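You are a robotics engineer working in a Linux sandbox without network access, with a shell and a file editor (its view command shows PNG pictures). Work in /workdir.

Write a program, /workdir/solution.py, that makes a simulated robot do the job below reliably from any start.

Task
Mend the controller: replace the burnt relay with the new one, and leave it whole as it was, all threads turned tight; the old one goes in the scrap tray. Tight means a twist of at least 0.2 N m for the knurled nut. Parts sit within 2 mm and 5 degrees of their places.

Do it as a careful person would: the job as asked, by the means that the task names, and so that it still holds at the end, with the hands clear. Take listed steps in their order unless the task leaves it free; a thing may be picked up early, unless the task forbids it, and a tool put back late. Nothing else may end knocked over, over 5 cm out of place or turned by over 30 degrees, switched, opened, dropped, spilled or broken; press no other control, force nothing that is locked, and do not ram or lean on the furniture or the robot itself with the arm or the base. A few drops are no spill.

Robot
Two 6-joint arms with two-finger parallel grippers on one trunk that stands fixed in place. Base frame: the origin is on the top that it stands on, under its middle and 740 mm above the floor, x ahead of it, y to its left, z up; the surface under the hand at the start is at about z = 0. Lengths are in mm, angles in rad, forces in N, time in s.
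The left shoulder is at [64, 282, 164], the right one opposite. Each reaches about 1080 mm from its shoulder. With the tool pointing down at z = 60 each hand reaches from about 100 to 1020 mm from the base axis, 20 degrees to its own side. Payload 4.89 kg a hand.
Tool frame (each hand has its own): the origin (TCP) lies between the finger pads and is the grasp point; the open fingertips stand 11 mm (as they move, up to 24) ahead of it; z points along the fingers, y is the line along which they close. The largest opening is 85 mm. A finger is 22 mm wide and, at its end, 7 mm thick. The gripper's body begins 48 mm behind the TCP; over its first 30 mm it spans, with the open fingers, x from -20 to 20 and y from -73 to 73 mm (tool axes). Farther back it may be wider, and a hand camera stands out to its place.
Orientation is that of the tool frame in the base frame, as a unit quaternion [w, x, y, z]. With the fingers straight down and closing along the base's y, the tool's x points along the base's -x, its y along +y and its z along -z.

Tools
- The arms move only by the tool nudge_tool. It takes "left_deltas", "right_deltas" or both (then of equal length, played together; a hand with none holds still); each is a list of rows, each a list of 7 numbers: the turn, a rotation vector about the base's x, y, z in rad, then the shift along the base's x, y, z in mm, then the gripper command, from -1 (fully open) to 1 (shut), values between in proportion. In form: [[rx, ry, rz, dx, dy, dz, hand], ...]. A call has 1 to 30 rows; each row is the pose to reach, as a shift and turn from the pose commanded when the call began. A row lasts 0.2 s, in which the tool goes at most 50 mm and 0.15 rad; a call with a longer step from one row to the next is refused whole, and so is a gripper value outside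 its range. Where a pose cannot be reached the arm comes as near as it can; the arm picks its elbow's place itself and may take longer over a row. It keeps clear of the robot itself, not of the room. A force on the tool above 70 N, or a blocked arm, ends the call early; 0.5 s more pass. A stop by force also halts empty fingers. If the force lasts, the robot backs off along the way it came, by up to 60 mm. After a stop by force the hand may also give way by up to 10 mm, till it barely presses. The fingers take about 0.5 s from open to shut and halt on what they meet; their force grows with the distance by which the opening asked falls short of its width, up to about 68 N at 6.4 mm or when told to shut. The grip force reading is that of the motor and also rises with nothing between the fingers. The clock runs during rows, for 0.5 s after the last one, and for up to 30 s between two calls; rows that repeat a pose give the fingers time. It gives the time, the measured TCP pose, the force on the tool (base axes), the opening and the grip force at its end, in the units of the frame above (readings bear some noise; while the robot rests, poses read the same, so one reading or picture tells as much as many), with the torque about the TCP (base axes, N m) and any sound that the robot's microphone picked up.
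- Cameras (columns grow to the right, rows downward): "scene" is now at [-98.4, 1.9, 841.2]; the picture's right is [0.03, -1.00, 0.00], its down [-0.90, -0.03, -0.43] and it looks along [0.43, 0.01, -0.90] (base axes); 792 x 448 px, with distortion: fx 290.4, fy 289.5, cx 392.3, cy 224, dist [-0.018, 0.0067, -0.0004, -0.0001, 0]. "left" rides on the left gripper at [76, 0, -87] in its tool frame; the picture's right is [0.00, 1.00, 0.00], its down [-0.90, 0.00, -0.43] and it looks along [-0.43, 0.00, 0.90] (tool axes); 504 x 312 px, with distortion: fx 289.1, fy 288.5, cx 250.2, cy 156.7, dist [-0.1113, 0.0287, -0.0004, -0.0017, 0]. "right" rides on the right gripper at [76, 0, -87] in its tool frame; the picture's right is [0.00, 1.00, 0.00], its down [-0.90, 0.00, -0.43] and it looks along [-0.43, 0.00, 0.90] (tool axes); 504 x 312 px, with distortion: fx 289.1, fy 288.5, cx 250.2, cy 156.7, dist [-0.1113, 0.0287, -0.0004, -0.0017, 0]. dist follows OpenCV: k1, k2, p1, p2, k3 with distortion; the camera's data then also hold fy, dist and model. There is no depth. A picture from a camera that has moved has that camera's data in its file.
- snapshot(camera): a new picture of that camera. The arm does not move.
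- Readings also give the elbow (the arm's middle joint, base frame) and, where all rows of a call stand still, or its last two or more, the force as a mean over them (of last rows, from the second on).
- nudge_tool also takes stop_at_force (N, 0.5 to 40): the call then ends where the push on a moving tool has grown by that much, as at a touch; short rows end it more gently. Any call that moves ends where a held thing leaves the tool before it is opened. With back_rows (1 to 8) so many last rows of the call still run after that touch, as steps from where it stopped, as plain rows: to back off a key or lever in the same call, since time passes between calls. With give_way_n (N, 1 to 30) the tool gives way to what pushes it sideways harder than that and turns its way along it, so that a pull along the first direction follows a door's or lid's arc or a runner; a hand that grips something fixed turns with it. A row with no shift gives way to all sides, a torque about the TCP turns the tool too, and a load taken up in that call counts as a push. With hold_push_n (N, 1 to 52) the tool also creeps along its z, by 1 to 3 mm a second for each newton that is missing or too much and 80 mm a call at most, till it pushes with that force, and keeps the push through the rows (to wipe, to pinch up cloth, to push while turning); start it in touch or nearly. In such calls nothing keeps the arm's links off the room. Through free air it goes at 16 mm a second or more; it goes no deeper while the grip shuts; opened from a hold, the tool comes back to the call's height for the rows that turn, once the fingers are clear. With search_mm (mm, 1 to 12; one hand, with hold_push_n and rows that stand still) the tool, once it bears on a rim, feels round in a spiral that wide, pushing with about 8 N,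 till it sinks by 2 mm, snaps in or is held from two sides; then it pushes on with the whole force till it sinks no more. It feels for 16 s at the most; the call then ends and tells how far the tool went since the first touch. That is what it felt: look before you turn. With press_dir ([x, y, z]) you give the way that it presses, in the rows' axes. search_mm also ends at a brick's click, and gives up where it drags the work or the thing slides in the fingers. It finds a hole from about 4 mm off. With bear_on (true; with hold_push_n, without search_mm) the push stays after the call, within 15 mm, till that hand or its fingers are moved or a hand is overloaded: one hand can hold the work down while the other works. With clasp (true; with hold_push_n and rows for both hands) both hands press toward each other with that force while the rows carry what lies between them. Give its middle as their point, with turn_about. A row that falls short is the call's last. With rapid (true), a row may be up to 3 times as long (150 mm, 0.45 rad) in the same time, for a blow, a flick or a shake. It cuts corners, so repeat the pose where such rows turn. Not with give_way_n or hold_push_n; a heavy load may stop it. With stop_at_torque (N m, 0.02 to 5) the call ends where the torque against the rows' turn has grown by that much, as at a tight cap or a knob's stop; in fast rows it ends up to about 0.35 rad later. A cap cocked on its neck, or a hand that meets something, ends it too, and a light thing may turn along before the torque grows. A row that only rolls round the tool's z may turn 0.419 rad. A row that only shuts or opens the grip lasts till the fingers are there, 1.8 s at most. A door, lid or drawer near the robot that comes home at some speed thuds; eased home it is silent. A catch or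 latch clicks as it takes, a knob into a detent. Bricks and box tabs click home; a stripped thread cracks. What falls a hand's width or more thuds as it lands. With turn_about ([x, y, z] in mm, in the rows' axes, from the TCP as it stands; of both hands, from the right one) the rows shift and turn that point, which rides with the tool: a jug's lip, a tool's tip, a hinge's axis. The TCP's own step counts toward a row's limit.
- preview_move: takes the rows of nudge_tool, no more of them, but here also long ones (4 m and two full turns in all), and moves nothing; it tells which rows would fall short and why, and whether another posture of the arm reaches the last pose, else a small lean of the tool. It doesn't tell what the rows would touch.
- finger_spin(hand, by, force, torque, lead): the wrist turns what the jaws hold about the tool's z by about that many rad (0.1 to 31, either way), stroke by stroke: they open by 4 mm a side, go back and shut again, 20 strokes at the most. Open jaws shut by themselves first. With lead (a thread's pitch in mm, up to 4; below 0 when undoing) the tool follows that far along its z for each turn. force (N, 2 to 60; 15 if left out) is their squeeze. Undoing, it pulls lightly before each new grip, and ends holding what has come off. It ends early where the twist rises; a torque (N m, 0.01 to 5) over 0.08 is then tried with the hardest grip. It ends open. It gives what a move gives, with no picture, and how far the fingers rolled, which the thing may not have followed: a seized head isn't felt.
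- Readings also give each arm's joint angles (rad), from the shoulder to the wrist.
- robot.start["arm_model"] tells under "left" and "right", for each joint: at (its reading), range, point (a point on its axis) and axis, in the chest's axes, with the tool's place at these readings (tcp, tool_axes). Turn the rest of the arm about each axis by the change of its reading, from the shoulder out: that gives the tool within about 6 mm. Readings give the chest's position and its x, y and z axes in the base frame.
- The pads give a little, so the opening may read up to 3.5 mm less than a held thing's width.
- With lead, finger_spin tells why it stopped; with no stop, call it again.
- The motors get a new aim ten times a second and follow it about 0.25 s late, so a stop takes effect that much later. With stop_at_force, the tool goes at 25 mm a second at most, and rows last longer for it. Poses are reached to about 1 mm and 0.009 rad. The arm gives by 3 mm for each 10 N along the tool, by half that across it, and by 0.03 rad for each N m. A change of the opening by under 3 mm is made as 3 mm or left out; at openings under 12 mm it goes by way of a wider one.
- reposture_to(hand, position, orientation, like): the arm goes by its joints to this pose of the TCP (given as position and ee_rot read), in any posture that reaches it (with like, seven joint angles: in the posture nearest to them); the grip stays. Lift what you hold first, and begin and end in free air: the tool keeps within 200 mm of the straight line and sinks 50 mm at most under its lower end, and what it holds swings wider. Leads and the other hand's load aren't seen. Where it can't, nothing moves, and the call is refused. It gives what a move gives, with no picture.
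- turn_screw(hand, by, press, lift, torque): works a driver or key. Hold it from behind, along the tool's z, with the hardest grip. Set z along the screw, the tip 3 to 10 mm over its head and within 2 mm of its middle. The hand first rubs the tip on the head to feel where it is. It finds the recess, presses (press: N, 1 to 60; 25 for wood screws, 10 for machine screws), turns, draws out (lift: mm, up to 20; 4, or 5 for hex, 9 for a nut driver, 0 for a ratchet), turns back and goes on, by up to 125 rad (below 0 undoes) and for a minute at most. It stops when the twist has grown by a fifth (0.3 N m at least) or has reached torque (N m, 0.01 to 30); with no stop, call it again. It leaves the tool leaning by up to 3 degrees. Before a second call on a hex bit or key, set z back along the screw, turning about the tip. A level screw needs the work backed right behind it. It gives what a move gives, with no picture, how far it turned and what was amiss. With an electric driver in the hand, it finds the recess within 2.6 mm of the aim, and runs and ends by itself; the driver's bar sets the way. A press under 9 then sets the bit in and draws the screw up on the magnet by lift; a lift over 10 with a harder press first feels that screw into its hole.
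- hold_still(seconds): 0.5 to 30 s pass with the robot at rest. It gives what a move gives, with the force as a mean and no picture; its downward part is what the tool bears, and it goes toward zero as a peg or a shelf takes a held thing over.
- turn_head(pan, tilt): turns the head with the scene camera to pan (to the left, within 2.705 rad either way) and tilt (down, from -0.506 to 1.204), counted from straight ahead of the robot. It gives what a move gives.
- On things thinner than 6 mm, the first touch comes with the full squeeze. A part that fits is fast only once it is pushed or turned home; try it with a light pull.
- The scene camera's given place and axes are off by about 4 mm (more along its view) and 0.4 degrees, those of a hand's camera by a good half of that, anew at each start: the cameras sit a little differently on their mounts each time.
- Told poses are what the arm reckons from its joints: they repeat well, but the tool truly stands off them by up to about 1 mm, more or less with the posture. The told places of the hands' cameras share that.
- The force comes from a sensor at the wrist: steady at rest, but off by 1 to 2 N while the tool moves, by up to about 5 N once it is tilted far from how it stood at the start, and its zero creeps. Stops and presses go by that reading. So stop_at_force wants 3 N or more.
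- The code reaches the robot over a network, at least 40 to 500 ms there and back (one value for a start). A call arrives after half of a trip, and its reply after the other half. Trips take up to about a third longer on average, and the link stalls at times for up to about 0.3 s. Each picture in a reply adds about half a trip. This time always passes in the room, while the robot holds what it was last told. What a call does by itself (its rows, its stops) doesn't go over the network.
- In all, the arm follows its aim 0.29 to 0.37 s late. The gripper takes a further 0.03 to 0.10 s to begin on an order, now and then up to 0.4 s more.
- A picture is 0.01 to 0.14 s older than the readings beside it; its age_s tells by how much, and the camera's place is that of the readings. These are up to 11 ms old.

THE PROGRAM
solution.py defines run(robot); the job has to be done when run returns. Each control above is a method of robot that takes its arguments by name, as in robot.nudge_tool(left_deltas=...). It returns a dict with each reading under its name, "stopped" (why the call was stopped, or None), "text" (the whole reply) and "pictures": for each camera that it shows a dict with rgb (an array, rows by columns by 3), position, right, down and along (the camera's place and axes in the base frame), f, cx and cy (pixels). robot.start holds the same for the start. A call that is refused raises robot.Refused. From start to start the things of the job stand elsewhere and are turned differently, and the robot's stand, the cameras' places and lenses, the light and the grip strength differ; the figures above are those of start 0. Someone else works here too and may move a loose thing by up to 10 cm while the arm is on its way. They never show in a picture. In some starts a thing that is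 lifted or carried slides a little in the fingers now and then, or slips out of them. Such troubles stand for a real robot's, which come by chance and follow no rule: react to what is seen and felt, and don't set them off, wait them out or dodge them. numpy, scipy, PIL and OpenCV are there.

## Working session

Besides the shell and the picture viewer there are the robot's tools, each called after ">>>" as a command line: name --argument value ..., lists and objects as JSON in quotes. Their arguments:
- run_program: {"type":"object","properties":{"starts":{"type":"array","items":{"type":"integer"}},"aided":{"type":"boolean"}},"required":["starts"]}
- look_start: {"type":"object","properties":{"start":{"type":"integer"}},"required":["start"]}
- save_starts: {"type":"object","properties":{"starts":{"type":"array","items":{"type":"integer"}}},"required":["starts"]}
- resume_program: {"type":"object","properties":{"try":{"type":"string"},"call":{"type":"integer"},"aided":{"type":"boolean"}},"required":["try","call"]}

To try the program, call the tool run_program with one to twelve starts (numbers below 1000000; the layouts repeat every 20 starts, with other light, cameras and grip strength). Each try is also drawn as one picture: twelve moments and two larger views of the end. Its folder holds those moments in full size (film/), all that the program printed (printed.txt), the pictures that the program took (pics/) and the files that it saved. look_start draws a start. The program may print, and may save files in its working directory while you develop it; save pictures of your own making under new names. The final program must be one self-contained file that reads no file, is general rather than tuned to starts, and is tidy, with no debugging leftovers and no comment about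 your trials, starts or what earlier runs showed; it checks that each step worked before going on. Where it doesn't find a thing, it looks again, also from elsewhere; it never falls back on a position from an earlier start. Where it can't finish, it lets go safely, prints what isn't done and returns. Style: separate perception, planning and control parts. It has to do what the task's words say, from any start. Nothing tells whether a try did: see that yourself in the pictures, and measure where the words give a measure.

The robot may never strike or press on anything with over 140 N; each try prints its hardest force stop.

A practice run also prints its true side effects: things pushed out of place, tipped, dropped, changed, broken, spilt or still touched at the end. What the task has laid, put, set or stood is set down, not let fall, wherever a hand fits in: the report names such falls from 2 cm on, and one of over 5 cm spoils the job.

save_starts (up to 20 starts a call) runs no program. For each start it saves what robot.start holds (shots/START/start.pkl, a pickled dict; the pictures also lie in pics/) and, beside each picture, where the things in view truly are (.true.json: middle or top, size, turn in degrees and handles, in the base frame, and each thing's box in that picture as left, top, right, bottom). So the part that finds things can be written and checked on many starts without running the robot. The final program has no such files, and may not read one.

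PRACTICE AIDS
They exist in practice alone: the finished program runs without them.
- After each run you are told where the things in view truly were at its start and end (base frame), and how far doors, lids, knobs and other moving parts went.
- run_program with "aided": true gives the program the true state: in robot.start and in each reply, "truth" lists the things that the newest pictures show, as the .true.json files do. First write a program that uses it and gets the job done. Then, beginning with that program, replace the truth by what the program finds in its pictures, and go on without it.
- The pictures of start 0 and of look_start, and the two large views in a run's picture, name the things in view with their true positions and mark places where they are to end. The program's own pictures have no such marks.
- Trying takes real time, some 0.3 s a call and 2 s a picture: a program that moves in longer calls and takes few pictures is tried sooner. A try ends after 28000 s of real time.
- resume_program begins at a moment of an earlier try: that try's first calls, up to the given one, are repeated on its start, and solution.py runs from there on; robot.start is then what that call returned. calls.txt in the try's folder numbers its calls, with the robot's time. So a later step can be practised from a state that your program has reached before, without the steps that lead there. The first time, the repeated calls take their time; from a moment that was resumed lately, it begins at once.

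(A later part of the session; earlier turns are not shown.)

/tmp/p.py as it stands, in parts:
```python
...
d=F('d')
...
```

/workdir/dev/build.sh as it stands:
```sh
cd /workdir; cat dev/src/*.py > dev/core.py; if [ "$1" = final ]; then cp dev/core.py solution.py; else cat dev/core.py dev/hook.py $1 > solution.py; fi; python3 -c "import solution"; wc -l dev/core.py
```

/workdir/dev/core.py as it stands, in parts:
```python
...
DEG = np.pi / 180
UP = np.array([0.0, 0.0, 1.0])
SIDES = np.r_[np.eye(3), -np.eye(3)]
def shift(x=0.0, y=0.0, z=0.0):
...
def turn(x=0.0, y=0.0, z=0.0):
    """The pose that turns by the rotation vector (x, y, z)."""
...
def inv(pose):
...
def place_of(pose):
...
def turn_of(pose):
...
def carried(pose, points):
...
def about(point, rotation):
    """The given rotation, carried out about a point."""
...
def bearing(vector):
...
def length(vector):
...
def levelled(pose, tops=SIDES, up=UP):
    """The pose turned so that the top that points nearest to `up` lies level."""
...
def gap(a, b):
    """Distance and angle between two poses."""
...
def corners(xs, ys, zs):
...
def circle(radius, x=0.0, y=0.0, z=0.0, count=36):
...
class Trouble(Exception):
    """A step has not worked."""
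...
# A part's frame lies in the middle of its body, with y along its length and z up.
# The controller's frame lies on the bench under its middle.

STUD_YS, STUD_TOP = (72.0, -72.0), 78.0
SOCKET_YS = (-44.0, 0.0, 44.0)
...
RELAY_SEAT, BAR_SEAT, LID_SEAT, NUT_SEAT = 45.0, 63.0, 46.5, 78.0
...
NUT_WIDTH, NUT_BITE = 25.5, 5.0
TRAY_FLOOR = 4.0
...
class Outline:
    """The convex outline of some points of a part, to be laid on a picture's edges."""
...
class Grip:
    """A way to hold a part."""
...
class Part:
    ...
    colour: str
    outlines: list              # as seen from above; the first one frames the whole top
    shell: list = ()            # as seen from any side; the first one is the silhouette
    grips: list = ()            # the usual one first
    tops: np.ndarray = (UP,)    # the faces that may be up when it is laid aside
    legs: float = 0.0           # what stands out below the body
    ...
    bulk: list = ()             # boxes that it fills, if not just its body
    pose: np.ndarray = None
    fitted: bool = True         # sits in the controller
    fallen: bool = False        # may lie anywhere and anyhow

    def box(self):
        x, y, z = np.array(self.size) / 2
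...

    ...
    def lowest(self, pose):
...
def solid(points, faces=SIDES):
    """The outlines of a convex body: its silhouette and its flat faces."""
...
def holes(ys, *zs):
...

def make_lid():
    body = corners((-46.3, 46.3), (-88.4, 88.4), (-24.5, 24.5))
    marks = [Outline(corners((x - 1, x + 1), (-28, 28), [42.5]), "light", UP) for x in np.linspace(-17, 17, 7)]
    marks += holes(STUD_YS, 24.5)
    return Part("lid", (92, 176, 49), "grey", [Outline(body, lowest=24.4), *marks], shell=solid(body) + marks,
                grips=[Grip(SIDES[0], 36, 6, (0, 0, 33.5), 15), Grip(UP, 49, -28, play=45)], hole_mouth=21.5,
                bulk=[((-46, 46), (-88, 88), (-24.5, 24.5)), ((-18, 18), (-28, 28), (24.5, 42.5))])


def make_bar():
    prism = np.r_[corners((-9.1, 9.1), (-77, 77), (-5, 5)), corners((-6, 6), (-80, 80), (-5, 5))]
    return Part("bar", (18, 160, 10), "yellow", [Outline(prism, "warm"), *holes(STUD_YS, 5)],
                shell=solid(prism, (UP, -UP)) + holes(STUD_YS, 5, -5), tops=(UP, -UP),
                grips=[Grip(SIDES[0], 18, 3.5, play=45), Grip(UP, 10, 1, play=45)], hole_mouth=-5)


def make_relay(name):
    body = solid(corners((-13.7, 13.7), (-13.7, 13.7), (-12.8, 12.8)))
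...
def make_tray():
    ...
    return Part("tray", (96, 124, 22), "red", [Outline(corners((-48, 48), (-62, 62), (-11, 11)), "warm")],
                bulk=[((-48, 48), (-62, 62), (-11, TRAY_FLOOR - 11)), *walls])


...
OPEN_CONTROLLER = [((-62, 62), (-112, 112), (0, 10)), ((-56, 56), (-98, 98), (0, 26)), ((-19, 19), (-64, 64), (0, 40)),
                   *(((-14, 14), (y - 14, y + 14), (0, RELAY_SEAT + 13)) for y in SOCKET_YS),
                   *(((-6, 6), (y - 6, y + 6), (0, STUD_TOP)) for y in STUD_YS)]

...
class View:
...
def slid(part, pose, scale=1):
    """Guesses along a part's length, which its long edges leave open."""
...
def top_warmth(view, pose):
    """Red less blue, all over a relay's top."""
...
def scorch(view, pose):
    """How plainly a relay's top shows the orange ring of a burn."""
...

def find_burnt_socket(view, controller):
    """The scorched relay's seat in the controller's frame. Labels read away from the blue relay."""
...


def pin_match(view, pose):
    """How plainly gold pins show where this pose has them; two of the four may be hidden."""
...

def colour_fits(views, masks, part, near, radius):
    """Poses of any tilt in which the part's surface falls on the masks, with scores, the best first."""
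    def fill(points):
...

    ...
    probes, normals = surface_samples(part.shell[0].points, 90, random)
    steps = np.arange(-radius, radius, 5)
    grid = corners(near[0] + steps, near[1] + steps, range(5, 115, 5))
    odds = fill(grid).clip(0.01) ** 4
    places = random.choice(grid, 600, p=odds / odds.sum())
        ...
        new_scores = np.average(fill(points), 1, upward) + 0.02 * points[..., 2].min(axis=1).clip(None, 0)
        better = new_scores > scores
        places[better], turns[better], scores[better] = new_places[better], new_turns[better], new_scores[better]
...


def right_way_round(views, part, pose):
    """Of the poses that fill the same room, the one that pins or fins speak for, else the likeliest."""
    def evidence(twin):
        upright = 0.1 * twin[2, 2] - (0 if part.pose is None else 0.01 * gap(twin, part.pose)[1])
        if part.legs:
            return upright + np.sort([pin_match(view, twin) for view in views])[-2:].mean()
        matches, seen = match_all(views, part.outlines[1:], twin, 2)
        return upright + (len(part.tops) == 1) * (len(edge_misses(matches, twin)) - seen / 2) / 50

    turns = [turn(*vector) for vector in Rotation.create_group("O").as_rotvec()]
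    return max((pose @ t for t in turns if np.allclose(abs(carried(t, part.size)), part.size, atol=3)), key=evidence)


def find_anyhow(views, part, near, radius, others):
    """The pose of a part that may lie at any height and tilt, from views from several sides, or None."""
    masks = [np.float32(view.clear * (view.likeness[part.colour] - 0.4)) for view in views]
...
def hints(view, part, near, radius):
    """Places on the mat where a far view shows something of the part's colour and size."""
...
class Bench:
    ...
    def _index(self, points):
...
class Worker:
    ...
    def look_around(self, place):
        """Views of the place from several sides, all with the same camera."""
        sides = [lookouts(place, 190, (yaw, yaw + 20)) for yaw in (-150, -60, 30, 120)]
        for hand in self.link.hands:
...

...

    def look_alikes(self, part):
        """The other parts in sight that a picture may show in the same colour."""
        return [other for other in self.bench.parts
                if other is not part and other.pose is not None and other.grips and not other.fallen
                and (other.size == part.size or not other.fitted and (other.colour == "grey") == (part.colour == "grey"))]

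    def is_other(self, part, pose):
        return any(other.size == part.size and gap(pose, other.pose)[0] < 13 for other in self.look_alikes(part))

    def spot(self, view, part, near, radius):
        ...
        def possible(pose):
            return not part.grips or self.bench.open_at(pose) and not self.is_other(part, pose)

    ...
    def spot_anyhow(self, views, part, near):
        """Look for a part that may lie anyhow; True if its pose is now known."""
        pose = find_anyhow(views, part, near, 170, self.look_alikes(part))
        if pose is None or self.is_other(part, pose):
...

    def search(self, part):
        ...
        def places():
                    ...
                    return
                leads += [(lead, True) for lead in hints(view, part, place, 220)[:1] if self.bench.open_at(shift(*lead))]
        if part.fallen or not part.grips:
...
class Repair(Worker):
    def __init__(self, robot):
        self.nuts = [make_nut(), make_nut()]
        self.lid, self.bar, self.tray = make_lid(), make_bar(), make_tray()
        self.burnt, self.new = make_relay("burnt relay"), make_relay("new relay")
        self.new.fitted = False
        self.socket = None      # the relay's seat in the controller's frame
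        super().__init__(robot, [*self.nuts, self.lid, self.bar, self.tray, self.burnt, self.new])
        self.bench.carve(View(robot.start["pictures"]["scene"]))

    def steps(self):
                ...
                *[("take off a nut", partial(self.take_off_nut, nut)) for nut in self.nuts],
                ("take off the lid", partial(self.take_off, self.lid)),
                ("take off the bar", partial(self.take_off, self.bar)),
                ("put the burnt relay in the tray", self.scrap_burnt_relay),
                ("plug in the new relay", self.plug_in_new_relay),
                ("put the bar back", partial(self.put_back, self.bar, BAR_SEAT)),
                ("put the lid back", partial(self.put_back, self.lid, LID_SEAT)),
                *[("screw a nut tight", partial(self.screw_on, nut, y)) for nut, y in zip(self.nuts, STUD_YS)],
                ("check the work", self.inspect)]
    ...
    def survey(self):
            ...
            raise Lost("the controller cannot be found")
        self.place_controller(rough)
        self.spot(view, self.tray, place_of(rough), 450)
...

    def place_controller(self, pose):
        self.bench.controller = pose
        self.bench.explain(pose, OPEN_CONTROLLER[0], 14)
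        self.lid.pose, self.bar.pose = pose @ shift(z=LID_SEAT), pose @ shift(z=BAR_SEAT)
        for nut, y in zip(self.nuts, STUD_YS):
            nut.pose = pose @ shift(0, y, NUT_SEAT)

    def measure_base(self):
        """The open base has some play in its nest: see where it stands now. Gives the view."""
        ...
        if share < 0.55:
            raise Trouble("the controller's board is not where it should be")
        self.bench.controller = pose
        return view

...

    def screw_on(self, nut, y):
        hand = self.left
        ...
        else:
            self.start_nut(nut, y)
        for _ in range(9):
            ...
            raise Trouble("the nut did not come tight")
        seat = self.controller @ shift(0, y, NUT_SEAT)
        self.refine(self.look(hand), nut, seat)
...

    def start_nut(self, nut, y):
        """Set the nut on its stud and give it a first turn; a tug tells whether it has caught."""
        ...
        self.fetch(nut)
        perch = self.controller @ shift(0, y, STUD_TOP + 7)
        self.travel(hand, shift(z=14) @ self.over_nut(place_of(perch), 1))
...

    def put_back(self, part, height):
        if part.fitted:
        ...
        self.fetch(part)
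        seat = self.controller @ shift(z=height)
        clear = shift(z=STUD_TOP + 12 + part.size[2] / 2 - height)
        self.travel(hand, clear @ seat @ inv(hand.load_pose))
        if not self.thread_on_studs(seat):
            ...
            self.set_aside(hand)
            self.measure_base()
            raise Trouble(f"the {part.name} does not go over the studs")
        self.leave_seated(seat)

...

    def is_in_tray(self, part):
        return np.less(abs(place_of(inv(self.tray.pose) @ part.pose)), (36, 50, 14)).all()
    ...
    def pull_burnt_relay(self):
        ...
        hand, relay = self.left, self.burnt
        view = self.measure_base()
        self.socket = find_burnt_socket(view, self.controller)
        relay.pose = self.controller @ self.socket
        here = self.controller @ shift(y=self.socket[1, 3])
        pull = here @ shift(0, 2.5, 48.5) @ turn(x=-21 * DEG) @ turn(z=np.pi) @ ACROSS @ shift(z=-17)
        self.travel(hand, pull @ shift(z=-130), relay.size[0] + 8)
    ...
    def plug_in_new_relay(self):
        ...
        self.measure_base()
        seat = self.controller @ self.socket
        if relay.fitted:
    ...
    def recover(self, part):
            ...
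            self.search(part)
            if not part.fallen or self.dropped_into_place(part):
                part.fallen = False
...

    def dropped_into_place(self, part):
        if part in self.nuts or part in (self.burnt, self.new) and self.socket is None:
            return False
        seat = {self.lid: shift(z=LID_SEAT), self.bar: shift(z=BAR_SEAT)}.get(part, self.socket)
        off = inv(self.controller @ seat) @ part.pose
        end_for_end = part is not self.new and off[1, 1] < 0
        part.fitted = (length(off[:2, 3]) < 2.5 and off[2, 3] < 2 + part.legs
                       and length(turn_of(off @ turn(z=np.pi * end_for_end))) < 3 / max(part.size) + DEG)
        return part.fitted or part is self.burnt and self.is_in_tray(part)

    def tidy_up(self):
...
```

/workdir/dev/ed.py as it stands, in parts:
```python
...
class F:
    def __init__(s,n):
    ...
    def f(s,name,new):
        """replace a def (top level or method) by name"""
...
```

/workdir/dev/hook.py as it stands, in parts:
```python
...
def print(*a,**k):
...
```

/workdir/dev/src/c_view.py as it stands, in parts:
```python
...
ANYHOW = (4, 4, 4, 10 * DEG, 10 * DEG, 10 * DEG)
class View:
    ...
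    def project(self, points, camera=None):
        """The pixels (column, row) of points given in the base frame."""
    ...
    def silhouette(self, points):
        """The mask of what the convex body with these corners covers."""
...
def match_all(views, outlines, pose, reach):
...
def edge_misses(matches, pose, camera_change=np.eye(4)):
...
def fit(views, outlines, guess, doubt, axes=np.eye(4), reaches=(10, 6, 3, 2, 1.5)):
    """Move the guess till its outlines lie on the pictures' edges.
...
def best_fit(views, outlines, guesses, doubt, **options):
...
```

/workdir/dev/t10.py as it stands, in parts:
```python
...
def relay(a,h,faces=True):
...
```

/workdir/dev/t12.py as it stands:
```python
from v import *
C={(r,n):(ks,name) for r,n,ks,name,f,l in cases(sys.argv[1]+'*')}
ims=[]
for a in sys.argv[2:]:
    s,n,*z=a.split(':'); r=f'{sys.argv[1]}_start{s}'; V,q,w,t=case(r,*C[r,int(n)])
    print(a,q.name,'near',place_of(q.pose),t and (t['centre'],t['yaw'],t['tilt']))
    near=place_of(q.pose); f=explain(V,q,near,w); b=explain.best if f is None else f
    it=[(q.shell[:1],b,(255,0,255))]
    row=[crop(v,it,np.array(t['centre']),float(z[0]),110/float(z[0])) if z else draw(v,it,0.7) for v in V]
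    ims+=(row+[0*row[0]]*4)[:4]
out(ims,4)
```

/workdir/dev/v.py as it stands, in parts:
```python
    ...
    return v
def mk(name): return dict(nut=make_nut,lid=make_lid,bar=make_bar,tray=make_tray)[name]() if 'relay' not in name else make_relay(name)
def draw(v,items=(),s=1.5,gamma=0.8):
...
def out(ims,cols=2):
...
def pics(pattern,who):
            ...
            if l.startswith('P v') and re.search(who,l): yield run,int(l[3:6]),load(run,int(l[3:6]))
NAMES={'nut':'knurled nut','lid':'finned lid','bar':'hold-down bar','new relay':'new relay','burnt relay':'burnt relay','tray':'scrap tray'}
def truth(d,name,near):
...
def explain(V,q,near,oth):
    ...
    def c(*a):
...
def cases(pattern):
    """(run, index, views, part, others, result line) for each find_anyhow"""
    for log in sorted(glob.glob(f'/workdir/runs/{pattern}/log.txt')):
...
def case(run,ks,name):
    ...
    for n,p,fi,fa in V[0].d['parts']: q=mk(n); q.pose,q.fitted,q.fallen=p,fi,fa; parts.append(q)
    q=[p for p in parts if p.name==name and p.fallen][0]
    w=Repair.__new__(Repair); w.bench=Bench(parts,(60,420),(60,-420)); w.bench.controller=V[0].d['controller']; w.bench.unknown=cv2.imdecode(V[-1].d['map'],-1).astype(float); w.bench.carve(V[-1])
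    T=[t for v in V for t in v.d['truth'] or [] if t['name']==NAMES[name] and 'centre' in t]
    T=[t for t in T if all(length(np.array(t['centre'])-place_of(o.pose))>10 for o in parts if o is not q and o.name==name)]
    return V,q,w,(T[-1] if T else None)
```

View /workdir/dev/out.png

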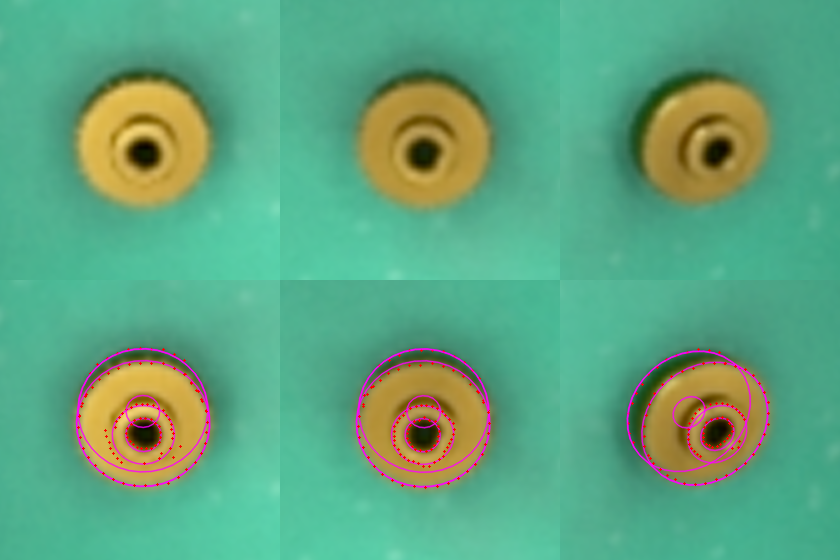

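```bash
cd /workdir/dev && cat > e15.py <<'EOF'
from ed import F
F('b').r('''    pose: np.ndarray = None
    fitted: bool = True         # sits in the controller
''','''    seat: np.ndarray = None     # where it belongs, in the controller's frame
    pose: np.ndarray = None
    fitted: bool = True         # sits in the controller
''').r('''# The controller's frame lies on the bench under its middle.
''','''# The controller's frame lies on the bench under its middle; its labelled front faces -x.
''').f('make_nut','''
def make_nut(y):
    top, hub = circle(13.1, z=7), Outline(circle(6, z=-7), facing=-UP)
    return Part("nut", (26, 26, 14), "gold", [Outline(top, "red"), *holes([0], 7)],
                shell=[*solid(np.r_[top, circle(13.1, z=-1)], (UP, -UP)), hub, *holes([0], 7, -7)],
                grips=[Grip(axis, NUT_WIDTH, NUT_BITE) for axis in circle(1, count=24)[:12]],
                seat=shift(0, y, NUT_SEAT))
''').f('make_lid','''
def make_lid():
    body = corners((-46.3, 46.3), (-88.4, 88.4), (-24.5, 24.5))
    fins = [Outline(corners((x - 1, x + 1), (-28, 28), [42.5]), "light", UP) for x in np.linspace(-17, 17, 7)]
    label = Outline(corners([-46.3], (-38.3, 38.3), (-12.8, 11.2)), "light", -SIDES[0])
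    marks = fins + holes(STUD_YS, 24.5)
    return Part("lid", (92, 176, 49), "grey", [Outline(body, lowest=24.4), *marks], shell=[*solid(body), label, *marks],
                grips=[Grip(SIDES[0], 36, 6, (0, 0, 33.5), 15), Grip(UP, 49, -28, play=45)], hole_mouth=21.5,
                bulk=[((-46, 46), (-88, 88), (-24.5, 24.5)), ((-18, 18), (-28, 28), (24.5, 42.5))],
                seat=shift(z=LID_SEAT))
''').f('make_bar','''
def make_bar():
    prism = np.r_[corners((-9.1, 9.1), (-77, 77), (-5, 5)), corners((-6, 6), (-80, 80), (-5, 5))]
    return Part("bar", (18, 160, 10), "yellow", [Outline(prism, "warm"), *holes(STUD_YS, 5)],
                shell=solid(prism, SIDES[[0, 2, 3, 5]]) + holes(STUD_YS, 5, -5), tops=(UP, -UP),
                grips=[Grip(SIDES[0], 18, 3.5, play=45), Grip(UP, 10, 1, play=45)], hole_mouth=-5,
                seat=shift(z=BAR_SEAT))
''').f('make_relay','''
def make_relay(name, seat=None):
    body = solid(corners((-13.7, 13.7), (-13.7, 13.7), (-12.8, 12.8)))
    return Part(name, (28, 28, 26), "grey", body, shell=body, tops=SIDES, legs=8,
                grips=[Grip(SIDES[0], 28, 3), Grip(SIDES[1], 28, 3)], seat=seat, fitted=seat is not None)
''').r('''(-11, TRAY_FLOOR - 11)), *walls])''','''(-11, TRAY_FLOOR - 11)), *walls], fitted=False)''').r('''                   *(((-14, 14), (y - 14, y + 14), (0, RELAY_SEAT + 13)) for y in SOCKET_YS),
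''','').w()

F('d').f('find_burnt_socket','''
def find_burnt(view, relays):
    """The scorched relay, or None, and its seat. The relays' labels read away from the blue one."""
    burnt = max(relays, key=lambda relay: scorch(view, relay.pose))
    blue = min(relays, key=lambda relay: top_warmth(view, relay.pose).mean())
    return burnt if scorch(view, burnt.pose) > 0.3 else None, burnt.seat @ turn(z=np.pi * (blue.seat[1, 3] < 0))
''').r('def colour_fits(views, masks, part, near, radius):','def colour_fits(views, masks, part, near, possible):').r('''    steps = np.arange(-radius, radius, 5)
    grid''','''    steps = np.arange(-200, 200, 5)
    grid''').r('odds = fill(grid).clip(0.01) ** 4','odds = (fill(grid) * possible(grid)).clip(0.01) ** 4').r('better = new_scores > scores','better = (new_scores > scores) & possible(new_places)').f('right_way_round','''
def right_way_round(views, part, pose):
    """Of the poses that fill the same room, the one that pins, holes or marks speak for, else the likeliest."""
    def evidence(twin):
        likely = 0.1 * twin[2, 2] - (0 if part.pose is None else 0.03 * gap(twin, part.pose)[1])
        if part.legs:
            return likely + np.sort([pin_match(view, twin) for view in views])[-2:].mean()
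        matches, seen = match_all(views, part.shell, twin, 2)
        return likely + ((abs(edge_misses(matches, twin)) < 1.5).sum() - seen / 2) / 50

    middle = part.shell[0].points.mean(axis=0)
    turns = [turn(*vector) for vector in Rotation.create_group("O").as_rotvec()]
    return max((pose @ about(middle, t) for t in turns if np.allclose(abs(carried(t, part.size)), part.size, atol=3)),
               key=evidence)
''').f('find_anyhow','''
def find_anyhow(views, part, near, others, possible):
    """The pose of a part that may lie at any height and tilt, from views from several sides, or None."""
    def merit(found):
        covered = [view.clear * view.silhouette(carried(found[0], body[0].points)) for view in views]
        return found[1] + np.mean([(mask * area).sum() / (area.sum() + 1) for mask, area in zip(masks, covered)])

    masks = [np.float32(view.clear * (view.likeness[part.colour] - 0.4)) for view in views]
    for (view, mask), other in itertools.product(zip(views, masks), others):
        mask *= 1 - view.silhouette(carried(other.pose, other.shell[0].points))
    rough = []
    for pose, score in colour_fits(views, masks, part, near, possible):
        if score > 0.05 and len(rough) < 8 and sum(gap(pose, other)[0] < 15 for other in rough) < 3:
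            rough.append(pose)
    if not rough:
        return None
    guesses = [pose @ turn(y=roll * DEG) for pose in rough for roll in range(0, 180, 30)]
    guesses += [levelled(pose) for pose in rough]
    body = [outline for outline in part.shell if not outline.channel]
    reaches = np.geomspace(4 + min(part.size) / 4, 1.5, 6)
    pose, _ = max((fit(views, body, guess, ANYHOW, reaches=reaches) for guess in guesses), key=merit)
    pose, _ = max((fit(views, body, guess, ANYHOW, reaches=(6, 3, 1.5)) for guess in slid(part, pose, 3)), key=merit)
    found = best_fit(views, part.shell, slid(part, right_way_round(views, part, pose)), ANYHOW, reaches=(2, 1.5))
    return found[0] if merit(found) > 0.95 else None
''').w()

F('e').f('open_at','''
    def open_at(self, places):
        """Whether a part could lie there, rather than be printed on something that stands there."""
        return np.median(self.unknown[self._index(places[..., None, :] + circle(45, count=15))], axis=-1) < 20
''').w()

F('g').f('look_alikes','''
    def look_alikes(self, part):
        """The other parts in sight that a picture may show in the same colour."""
        grey = part.colour == "grey"
        return [other for other in self.bench.parts
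                if other is not part and other.pose is not None and other.grips and not other.fallen
                and (other.size == part.size or not other.fitted and (other.colour == "grey") == grey)]
''').r('self.bench.open_at(pose) and','self.bench.open_at(place_of(pose)) and').r('find_anyhow(views, part, near, 170, self.look_alikes(part))','find_anyhow(views, part, near, self.look_alikes(part), self.bench.open_at)').r('self.bench.open_at(shift(*lead))','self.bench.open_at(lead)').r('(yaw, yaw + 20)','(yaw, yaw - 25, yaw + 25)').w()

F('h').r('''        self.nuts = [make_nut(), make_nut()]
        self.lid, self.bar, self.tray = make_lid(), make_bar(), make_tray()
        self.burnt, self.new = make_relay("burnt relay"), make_relay("new relay")
        self.new.fitted = False
        self.socket = None      # the relay's seat in the controller's frame
        super().__init__(robot, [*self.nuts, self.lid, self.bar, self.tray, self.burnt, self.new])
''','''        self.nuts = [make_nut(y) for y in STUD_YS]
        self.lid, self.bar, self.tray = make_lid(), make_bar(), make_tray()
        self.relays = [make_relay("old relay", shift(0, y, RELAY_SEAT)) for y in SOCKET_YS]
        self.new, self.burnt = make_relay("new relay"), None
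        super().__init__(robot, [*self.nuts, self.lid, self.bar, self.tray, *self.relays, self.new])
''').r('''                ("put the burnt relay in the tray"''','''                ("find the burnt relay", self.find_burnt_relay),
                ("put the burnt relay in the tray"''').r('self.bar, BAR_SEAT)','self.bar)').r('self.lid, LID_SEAT)','self.lid)').r('partial(self.screw_on, nut, y)) for nut, y in zip(self.nuts, STUD_YS)]','partial(self.screw_on, nut)) for nut in self.nuts]').f('place_controller','''
    def place_controller(self, pose):
        self.bench.controller = pose
        self.bench.explain(pose, OPEN_CONTROLLER[0], 14)
        for part in self.bench.parts:
            if part.fitted:
                part.pose = pose @ part.seat
''').r('''            raise Trouble("the controller's board is not where it should be")
        self.bench.controller = pose
''','''            raise Trouble("the controller's board is not where it should be")
        self.place_controller(pose)
''').r('def screw_on(self, nut, y):','def screw_on(self, nut):').r('self.start_nut(nut, y)','self.start_nut(nut)').r('def start_nut(self, nut, y):','def start_nut(self, nut):').r('seat = self.controller @ shift(0, y, NUT_SEAT)','seat = self.controller @ nut.seat').r('perch = self.controller @ shift(0, y, STUD_TOP + 7)','perch = self.controller @ shift(*nut.seat[:2, 3], STUD_TOP + 7)').r('def put_back(self, part, height):','def put_back(self, part):').r('''        seat = self.controller @ shift(z=height)
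        clear = shift(z=STUD_TOP + 12 + part.size[2] / 2 - height)
''','''        seat = self.controller @ part.seat
        clear = shift(z=STUD_TOP + 12 - part.lowest(seat))
''').r('''    def is_in_tray(self''','''    def find_burnt_relay(self):
        self.burnt, self.new.seat = find_burnt(self.measure_base(), self.relays)
        if self.burnt is None:
            raise Trouble("none of the relays looks burnt")

    def is_in_tray(self''').r('''        view = self.measure_base()
        self.socket = find_burnt_socket(view, self.controller)
        relay.pose = self.controller @ self.socket
        here = self.controller @ shift(y=self.socket[1, 3])
''','''        self.measure_base()
        here = self.controller @ shift(y=relay.seat[1, 3])
''').r('seat = self.controller @ self.socket','seat = self.controller @ relay.seat').f('dropped_into_place','''
    def dropped_into_place(self, part):
        if part in self.nuts or part.seat is None:
            return False
        off = inv(self.controller @ part.seat) @ part.pose
        end_for_end = part in (self.bar, self.burnt) and off[1, 1] < 0
        part.fitted = (length(off[:2, 3]) < 2.5 and off[2, 3] < 2 + part.legs
                       and length(turn_of(off @ turn(z=np.pi * end_for_end))) < 3 / max(part.size) + DEG)
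        return part.fitted or part is self.burnt and self.is_in_tray(part)
''').w()
F('v.py').r("dict(nut=make_nut,","dict(nut=lambda:make_nut(72),").r("'burnt relay':'burnt relay',","'burnt relay':'burnt relay','old relay':'burnt relay',").r('''    q=[p for p in parts if p.name==name and p.fallen][0]
''','''    q=[p for p in parts if p.name==name and p.fallen][0]
    if run<'026':
        for y in (-44,44): r=mk('old relay'); r.fitted=True; r.pose=V[0].d['controller']@shift(0,y,45); parts.append(r)
''').w()
EOF
python3 e15.py && bash build.sh && cat > t16.py <<'EOF'
from v import *
import time
# all find_anyhow cases: one line each
bf=core.best_fit; last={}
def b(*a,**k):
    r=bf(*a,**k); last['r']=r; f=sys._getframe(1); last['m']=f.f_locals['merit'](r) if 'merit' in f.f_locals else 0; return r
core.best_fit=b
only=sys.argv[2:]
for r,n,ks,name,first,l in cases(sys.argv[1]+'*'):
    key=f'{r.split("start")[1]}:{n}'
    if only and key not in only and name.split()[-1] not in only: continue
    V,q,w,t=case(r,ks,name); near=np.mean([place_of(v.tool) for v in V],0); last.clear(); t0=time.time()
    ok=w.spot_anyhow(V,q,near); p,s=last.get('r',(np.eye(4),0)); c=carried(p,dict(lid=(0,0,9),relay=(0,0,-4)).get(name.split()[-1],(0,0,0)))
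    tilt=np.arccos(p[2,2].clip(-1,1))/DEG
    print(key,name[:5],len(V),'OK' if ok else '--','%.2f %.2f'%(s,last.get('m',0)),'err %.0f'%length(c-t['centre']) if t else c.round(),'t%.0f/%s'%(tilt,t and t['tilt']),'yaw %.0f/%.0f'%(bearing(-p[:3,1])/DEG,t['yaw']) if t and name=='lid' else '','d%.0f'%length(near[:2]-t['centre'][:2]) if t else '')
EOF
time python3 t16.py 025
```

```text
1877 dev/core.py
1:0 nut 3 OK 0.95 1.36 err 2 t0/0  d130
1:1 lid 3 OK 0.94 1.49 err 1 t0/0 yaw -90/-90 d6
1:2 bar 3 OK 0.85 1.40 err 1 t90/90  d14
1:3 bar 3 OK 0.83 1.32 err 3 t75/90  d17
1:4 bar 3 OK 0.89 1.42 [530. 557.   6.] t0/None  
1:5 burnt 4 OK 0.90 1.29 err 1 t90/90  d67
1:6 bar 3 OK 0.99 1.57 err 1 t1/180  d17
1:7 bar 3 OK 0.85 1.39 err 1 t1/180  d6
1:8 lid 3 OK 0.95 1.51 err 1 t2/2 yaw -91/-91 d6
1:9 lid 3 OK 0.95 1.49 err 1 t0/0 yaw -61/-61 d40
1:10 nut 3 OK 0.96 1.45 err 1 t1/0  d57
2:0 nut 3 OK 0.94 1.30 err 0 t52/53  d2
2:1 nut 3 OK 0.90 1.38 err 1 t4/0  d6
2:2 nut 4 OK 0.93 1.19 err 0 t0/0  d92
2:3 lid 3 -- 0.56 0.76 err 428 t76/90 yaw 89/-73 d242
2:4 lid 3 -- 0.33 0.46 err 111 t70/90 yaw -80/-73 d243
2:5 lid 3 -- 0.56 0.74 err 422 t91/90 yaw -99/-73 d289
2:6 lid 3 -- 0.40 0.66 err 431 t113/90 yaw -90/-73 d419
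2:7 lid 3 OK 0.75 1.20 err 1 t90/90 yaw -73/-73 d35
2:8 lid 3 OK 0.76 1.20 err 1 t90/90 yaw -73/-73 d55
2:9 lid 4 OK 0.97 1.49 err 1 t0/0 yaw -133/-133 d44
2:10 bar 3 OK 1.00 1.56 err 0 t1/180  d73
2:11 nut 3 OK 0.95 1.44 err 1 t1/0  d7
2:12 nut 3 OK 0.53 1.05 err 3 t68/0  d6
2:13 nut 4 -- 0.56 0.72 err 284 t111/180  d113
2:14 nut 3 OK 0.91 1.33 [ 330. -200.    7.] t179/None  
2:15 nut 3 OK 0.92 1.34 err 1 t179/180  d41
2:16 nut 3 OK 0.92 1.33 [ 330. -200.    7.] t178/None  
2:17 nut 3 OK 0.93 1.35 [ 330. -200.    7.] t179/None  
2:18 nut 3 OK 0.92 1.34 [ 330. -201.    7.] t178/None  
2:19 nut 3 OK 0.96 1.38 err 1 t178/180  d41
2:20 nut 3 OK 0.91 1.33 err 1 t178/180  d41
2:21 nut 3 OK 0.90 1.33 err 1 t179/180  d40
2:22 nut 3 OK 0.93 1.34 [ 330. -203.    7.] t179/None  
2:23 nut 3 OK 0.93 1.34 err 1 t179/180  d41
2:24 nut 3 OK 0.92 1.33 [ 330. -200.    7.] t179/None  
2:25 nut 3 OK 0.93 1.35 err 0 t179/180  d41
2:26 nut 3 OK 0.95 1.38 [ 330. -200.    7.] t178/None  
2:27 nut 3 OK 0.94 1.36 err 1 t179/180  d44
2:28 nut 3 OK 0.92 1.34 err 1 t179/180  d40
2:29 nut 3 OK 0.94 1.37 [ 330. -201.    7.] t178/None  
2:30 nut 3 OK 0.93 1.35 err 1 t179/180  d41
2:31 nut 3 OK 0.93 1.34 err 1 t178/180  d40
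2:32 nut 3 OK 0.92 1.34 err 1 t178/180  d41
2:33 nut 3 OK 0.93 1.35 [ 331. -201.    7.] t179/None  
2:34 nut 3 OK 0.92 1.34 err 1 t179/180  d40
2:35 nut 3 OK 0.91 1.33 err 1 t179/180  d40
2:36 nut 3 OK 0.93 1.34 [ 331. -201.    7.] t178/None  
2:37 nut 3 OK 0.91 1.34 err 0 t178/180  d40
2:38 nut 3 OK 0.92 1.35 [ 330. -201.    7.] t179/None  
2:39 nut 3 OK 0.90 1.32 err 1 t179/180  d39
2:40 nut 3 OK 0.93 1.34 err 0 t178/180  d40
2:41 nut 3 OK 0.90 1.31 [ 331. -201.    7.] t178/None  
2:42 nut 3 OK 0.91 1.33 err 1 t178/180  d41
2:43 nut 3 OK 0.91 1.33 [ 330. -201.    7.] t179/None  
3:0 lid 3 OK 0.96 1.49 err 1 t0/0 yaw -90/-90 d7
3:1 burnt 4 -- 0.50 0.85 [552.  -2.  33.] t141/None  
3:2 burnt 3 -- 0.65 0.79 [320. 142.  29.] t63/None  
3:3 burnt 3 OK 0.58 1.13 [517. 176.  35.] t64/None  
3:4 burnt 3 OK 0.48 0.97 [522.  70. 101.] t86/None  
3:5 burnt 3 OK 0.40 0.96 [524. 208.  29.] t75/None  
3:6 burnt 3 OK 0.58 1.17 [525. 190.  38.] t58/None  
3:7 burnt 3 -- 0.44 0.94 [528. 168.  25.] t46/None  
3:8 burnt 3 OK 0.38 0.96 [520. 170.  49.] t31/None  
3:9 burnt 3 OK 0.94 1.50 [ 218. -220.    9.] t1/None  
4:0 new r 4 OK 0.98 1.50 err 1 t91/90  d22
4:1 new r 3 OK 0.59 1.10 err 118 t75/90  d120
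4:2 new r 4 OK 0.93 1.43 err 1 t91/90  d56
4:3 new r 4 OK 0.90 1.40 err 1 t89/90  d71
6:0 nut 3 OK 0.61 1.11 err 7 t108/37  d6
6:1 nut 4 OK 0.91 1.27 err 1 t36/37  d2
6:2 nut 4 OK 0.90 1.25 err 1 t36/37  d3
6:3 nut 4 OK 0.90 1.25 err 1 t36/37  d2
6:4 nut 4 OK 0.91 1.26 err 1 t36/37  d3
6:5 nut 4 OK 0.90 1.25 err 1 t36/37  d3
6:6 nut 4 -- 0.53 0.93 err 2 t67/0  d18
6:7 lid 3 OK 0.93 1.47 err 2 t5/6 yaw -82/-83 d26
6:8 lid 3 OK 0.99 1.53 err 1 t0/0 yaw -82/-83 d7
6:9 burnt 4 OK 0.72 1.08 err 148 t11/0  d18
6:10 lid 3 OK 0.99 1.52 err 1 t0/0 yaw -81/-81 d7
6:11 nut 3 OK 0.94 1.40 err 1 t1/0  d12
6:12 nut 4 -- 0.54 0.95 err 4 t74/0  d1
7:0 lid 3 OK 0.95 1.48 err 0 t18/18 yaw -48/-48 d25
7:1 lid 3 OK 0.97 1.51 err 1 t0/0 yaw -48/-48 d40
7:2 bar 3 OK 0.80 1.34 err 1 t1/0  d7
7:3 new r 4 -- 0.53 0.85 err 311 t59/90  d240
7:4 new r 3 -- 0.58 0.83 err 464 t88/90  d372
7:5 new r 3 -- 0.62 0.78 err 303 t63/90  d379
7:6 new r 3 -- 0.60 0.70 err 374 t2/90  d423
7:7 new r 4 -- 0.48 0.60 err 296 t77/90  d370
7:8 new r 3 -- 0.60 0.72 err 305 t74/90  d293
7:9 new r 3 -- 0.36 0.68 err 411 t67/90  d366
7:10 new r 3 -- 0.66 0.77 err 304 t11/90  d380
real	7m21.742s
user	7m23.400s
sys	0m7.747s
```

```bash
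cd /workdir/dev && python3 - <<'EOF'
from ed import F
F('d').r("guesses += [levelled(pose) for pose in rough]","guesses += [levelled(pose, tops) for pose in rough for tops in (SIDES, [UP])]").r("return found[1] + np.mean([(mask * area).sum() / (area.sum() + 1) for mask, area in zip(masks, covered)])","return found[1] + np.mean([(mask * area).sum() / (area.sum() + 1) for mask, area in zip(masks, covered)]) / 2").r("merit(found) > 0.95","merit(found) > 0.92").w()
F('t12.py').r("near=place_of(q.pose);","near=np.mean([place_of(v.tool) for v in V],0);").r("np.array(t['centre']),float","np.array(t['centre']) if t else place_of(b),float").r("print(a,q.name,'near',place_of(q.pose),","print(a,q.name,").w()
EOF
bash build.sh; python3 t12.py 025 3:9:60 6:9:60 4:1:60 6:0:30 2:13:30 && echo done
```

```text
1877 dev/core.py
3:9:60 burnt relay None
  rough [ 217.7 -220.    14.7] z [4.5 8.9 0.2] y [-0.3 -0.  10. ] 0.57 120
  best [ 218.4 -219.5   12.7] z [ -0.1  -0.2 -10. ] y [-9.2  3.8  0. ] 0.94
6:9:60 burnt relay ([340.0, -86.0, 21.0], -90.0, 0)
  rough [265.2  33.7  24.8] z [ 9.8 -1.4  1.1] y [-1.6 -4.6  8.7] 0.41 97
  rough [268.6  24.8  45.2] z [0.4 8.5 5.3] y [-1.  -5.2  8.5] 0.38 37
  rough [250.   40.7  28.4] z [-7.9  1.9  5.8] y [-5.1  3.1 -8. ] 0.37 14
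  rough [255.7  27.   36.5] z [-8.8  4.  -2.5] y [ 2.9  0.3 -9.6] 0.36 45
  best [265.4  41.2  17.3] z [ 1.  -1.6  9.8] y [-0.5  9.9  1.6] 0.72
4:1:60 new relay ([455.0, 268.0, 14.0], 17.0, 90)
  rough [572.2 262.   30.9] z [ 1.9 -0.5 -9.8] y [ 5.8 -8.   1.5] 0.56 15
  rough [574.7 199.5  30.7] z [-5.6  8.   2.4] y [8.2 5.7 0. ] 0.55 64
  rough [570.  246.9  33.5] z [9.7 1.9 1.4] y [-2.2  4.9  8.4] 0.54 25
  rough [572.  263.9  49.2] z [ 5.9 -7.   4. ] y [-7.9 -5.9  1.4] 0.52 13
  best [572.3 250.6  42.4] z [ 9.5 -1.9  2.5] y [1.5 9.7 2. ] 0.59
6:0:30 nut ([339.0, 39.0, 9.0], -4.0, 37)
  rough [343.7  37.1  14.7] z [-8.9  3.4 -3. ] y [-3.2 -0.1  9.5] 0.55 120
  best [339.1  40.2   9.1] z [ 5.2 -2.7  8.1] y [3.  9.4 1.2] 0.93
2:13:30 nut ([285.0, -140.0, 7.0], -69.0, 180)
  rough [553.6 -51.   52.8] z [-6.3  7.2 -2.9] y [ 4.4  0.1 -9. ] 0.29 117
  rough [546.6 -48.9  68.8] z [-6.2 -1.8 -7.7] y [ 6.2  5.  -6.1] 0.25 72
  best [546.  -47.   69.7] z [-9.1  2.2 -3.5] y [-4.1 -4.2  8.1] 0.56
done
```

View /workdir/dev/out.png

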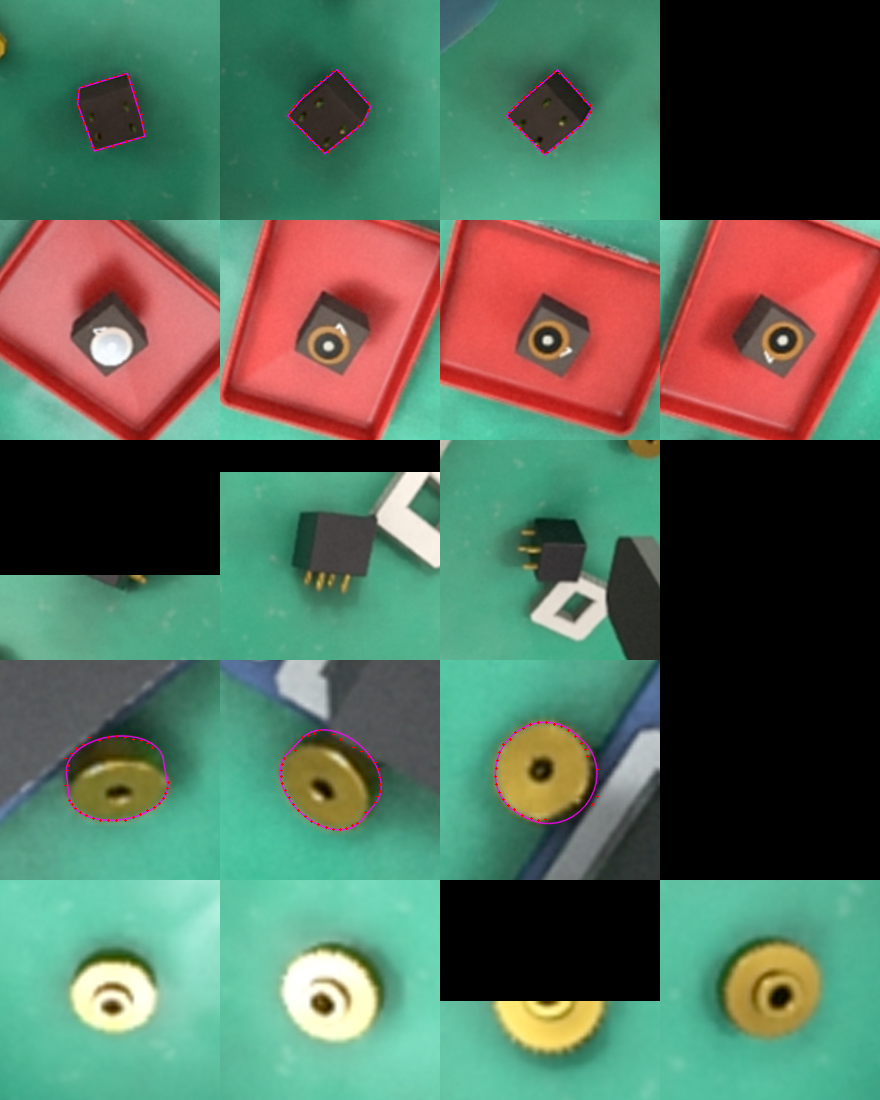

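```bash
cd /workdir/dev && cat > t17.py <<'EOF'
from v import *
C={(r,n):(ks,name) for r,n,ks,name,f,l in cases('025*')}
ims=[]
for s,n,pts in ((4,1,[(572,262,31),(574,199,31)]),(2,13,[(553,-51,53)]),(3,1,[(527,81,47),(552,-2,33)])):
    r=f'025_start{s}'; V,q,w,t=case(r,*C[r,n]); b=w.bench
    op=b.open_at(np.dstack([b.cells,0*b.unknown])); im=cv2.applyColorMap((b.unknown*255/280).astype(np.uint8),cv2.COLORMAP_JET); im[b.unknown==0]=40; im[~op&(b.unknown==0)]=120
    for p in pts: im[b._index(np.array(p))]=255
    im=cv2.resize(im[::-1,::-1][20:170,40:220],None,fx=2.2,fy=2.2,interpolation=0)
    v=max(V,key=lambda v:-length(v.project(np.array(pts[0],float))-v.middle)); d=draw(v,[],1)
    for p in pts: cv2.circle(d,tuple(v.project(np.array(p,float)).astype(int)),5,(255,0,255),2)
    ims+=[im,d]
out(ims,2)
EOF
python3 t17.py
```

```text
(no output)
```

View /workdir/dev/out.png

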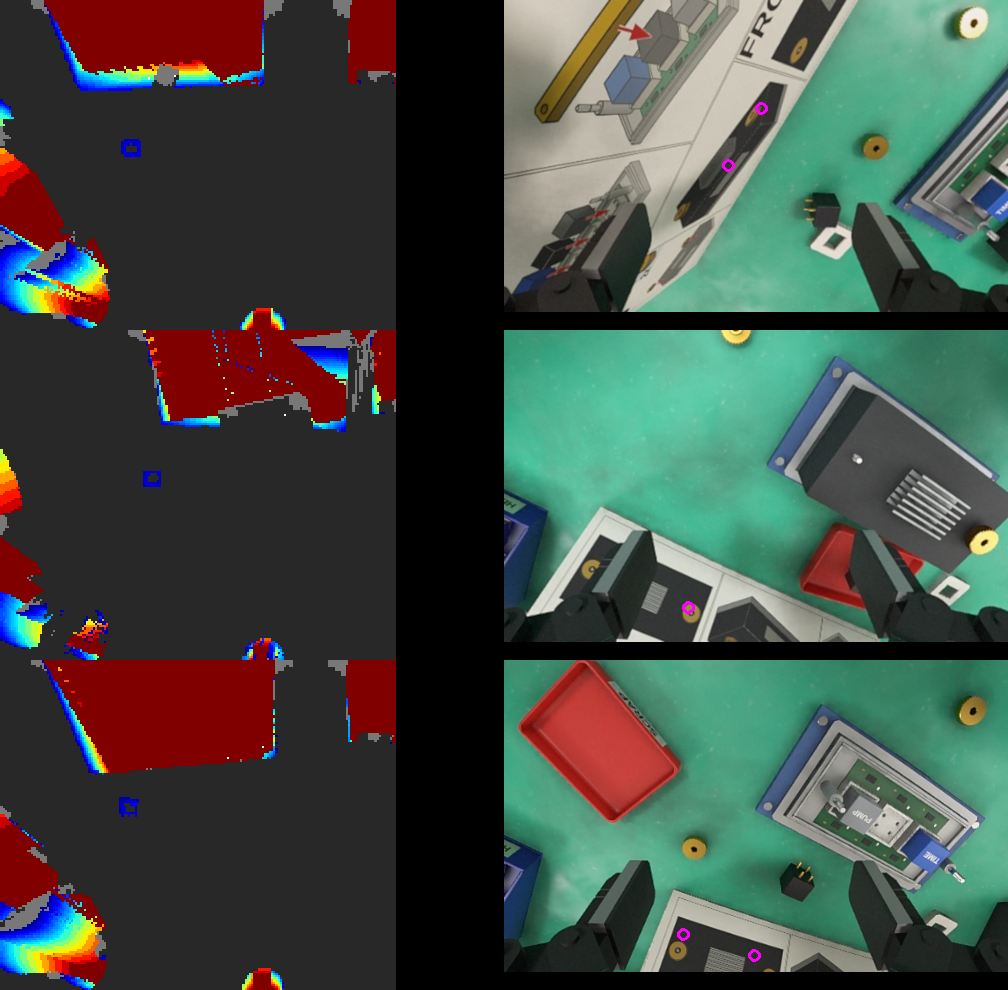

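```bash
cd /workdir/dev && python3 - <<'EOF'
from ed import F
F('e').r('''    def free_places(self''','''    def was_clear(self, places):
        """Whether nothing unknown stood at these places, so that a part can have fallen there."""
        return ndimage.maximum_filter(self.unknown, 5)[self._index(places)] < places[..., 2]

    def free_places(self''').f('open_at','''
    def open_at(self, place):
        """Whether a part could lie here, rather than be printed on something that stands here."""
        return np.median(self.unknown[self._index(place + circle(45))]) < 20
''').w()
F('g').r("self.look_alikes(part), self.bench.open_at)","self.look_alikes(part), self.bench.was_clear)").w()
F('c').r('''        self.likeness = {"yellow": 1.0 * brass, "gold": np.maximum(brass, 0.6 * self.gold), "grey": dark}
''','''        in_tray = ndimage.binary_fill_holes(self.red) & ~self.red
        self.likeness = {"yellow": 1.0 * brass, "gold": np.maximum(brass, 0.7 * self.gold),
                         "grey": np.maximum(dark, in_tray)}
''').w()
F('d').r('''        likely = 0.1 * twin[2, 2] - (0 if part.pose is None else 0.03 * gap(twin, part.pose)[1])
''','''        likely = 0.1 * (twin[2, 2] + min(part.lowest(twin) + 2, 0)) - 0.03 * gap(twin, before)[1]
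''').r('''    middle = part.shell[0].points.mean(axis=0)
''','''    before = pose if part.pose is None else part.pose
    middle = part.shell[0].points.mean(axis=0)
''').r("max(len(scores) - 10, 120)","max(len(scores) - 10, 200)").r("len(rough) < 8 and sum(gap(pose, other)[0] < 15 for other in rough) < 3","len(rough) < 9 and sum(gap(pose, other)[0] < 25 for other in rough) < 3").w()
F('t16.py').r("    V,q,w,t=case","    if key.startswith('2:') and n>15: continue\n    V,q,w,t=case").r("    print(key","    if ok and t and length(c-t['centre'])<2.5 and last['m']>1.02 and (abs(tilt-t['tilt'])<5 or name=='bar'): continue\n    print(key").w()
EOF
bash build.sh; (python3 t16.py 025 nut bar > /tmp/a.txt & python3 t16.py 025 relay lid > /tmp/b.txt; wait); cat /tmp/a.txt /tmp/b.txt
```

```text
1884 dev/core.py
1:2 bar 3 OK 0.78 1.03 err 3 t74/90  d14
1:3 bar 3 OK 0.83 1.07 err 3 t75/90  d17
1:4 bar 3 OK 0.89 1.16 [530. 557.   6.] t0/None  
2:13 nut 4 OK 0.89 1.02 err 1 t177/180  d113
2:14 nut 3 OK 0.91 1.12 [ 330. -200.    7.] t179/None  
2:3 lid 3 -- 0.48 0.56 err 427 t81/90 yaw 100/-73 d242
2:4 lid 3 -- 0.40 0.50 err 100 t65/90 yaw -72/-73 d243
2:5 lid 3 -- 0.51 0.57 err 412 t76/90 yaw -97/-73 d289
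2:6 lid 3 -- 0.49 0.56 err 431 t85/90 yaw 89/-73 d419
2:7 lid 3 OK 0.75 0.98 err 1 t90/90 yaw -73/-73 d35
2:8 lid 3 OK 0.76 0.98 err 1 t90/90 yaw -73/-73 d55
3:1 burnt 4 OK 0.94 1.15 [ 218. -220.   17.] t178/None  
3:2 burnt 3 -- 0.60 0.68 [347. 146.  20.] t107/None  
3:3 burnt 3 -- 0.47 0.65 [483.  47.  89.] t11/None  
3:4 burnt 3 -- 0.41 0.61 [511.  63. 108.] t17/None  
3:5 burnt 3 -- 0.48 0.77 [535. 210.  56.] t16/None  
3:6 burnt 3 -- 0.54 0.83 [523. 190.  34.] t75/None  
3:7 burnt 3 -- 0.57 0.84 [517. 177.  35.] t64/None  
3:8 burnt 3 -- 0.54 0.84 [523. 190.  33.] t72/None  
3:9 burnt 3 OK 0.94 1.23 [ 218. -219.   17.] t179/None  
4:1 new r 3 -- 0.44 0.69 err 121 t76/90  d120
6:9 burnt 4 OK 0.84 1.03 err 4 t91/0  d18
7:3 new r 4 -- 0.56 0.63 err 265 t13/90  d240
7:4 new r 3 -- 0.58 0.70 err 464 t90/90  d372
7:5 new r 3 -- 0.61 0.69 err 303 t62/90  d379
7:6 new r 3 -- 0.60 0.65 err 374 t2/90  d423
7:7 new r 4 -- 0.58 0.65 err 306 t81/90  d370
7:8 new r 3 -- 0.63 0.68 err 305 t74/90  d293
7:9 new r 3 -- 0.66 0.73 err 375 t159/90  d366
7:10 new r 3 -- 0.58 0.64 err 313 t61/90  d380
```

```bash
cd /workdir/dev && cat > t18.py <<'EOF'
from v import *
ims=[]
for run,k,v in pics(sys.argv[1]+'*','overview<places'):
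    for n,p,fi,fa in v.d['parts']:
        if fa:
            t=truth(v.d,n,place_of(p)); H=hints(v,mk(n),place_of(p),450)
            print(run,k,n,place_of(p).round(),'true',t and t['centre'],[h[:2].round() for h in H])
            if len(sys.argv)>2 and f'{run[9:]}:{k}' in sys.argv[2:]:
                d=draw(v,[],2)
                for h in H: cv2.circle(d,tuple((2*v.project(h)).astype(int)),14,(255,0,255),1)
                ims.append(d[230:780,450:1150])
if ims: out(ims,2)
EOF
python3 t18.py 025; grep -h "T new relay" ../runs/025_start7/log.txt | tail -1
```

```text
025_start2 41 lid [526.  -9.  78.] true [124.0, -148.0, 46.0] [array([ 107., -173.]), array([254.,  79.])]
025_start3 54 burnt relay [323.  79.  21.] true None [array([ 216., -209.]), array([423.,  86.]), array([ 185., -272.])]
   T new relay [243.0, 435.0, 14.0] -128.0 90 [0.0, 28.0]
```

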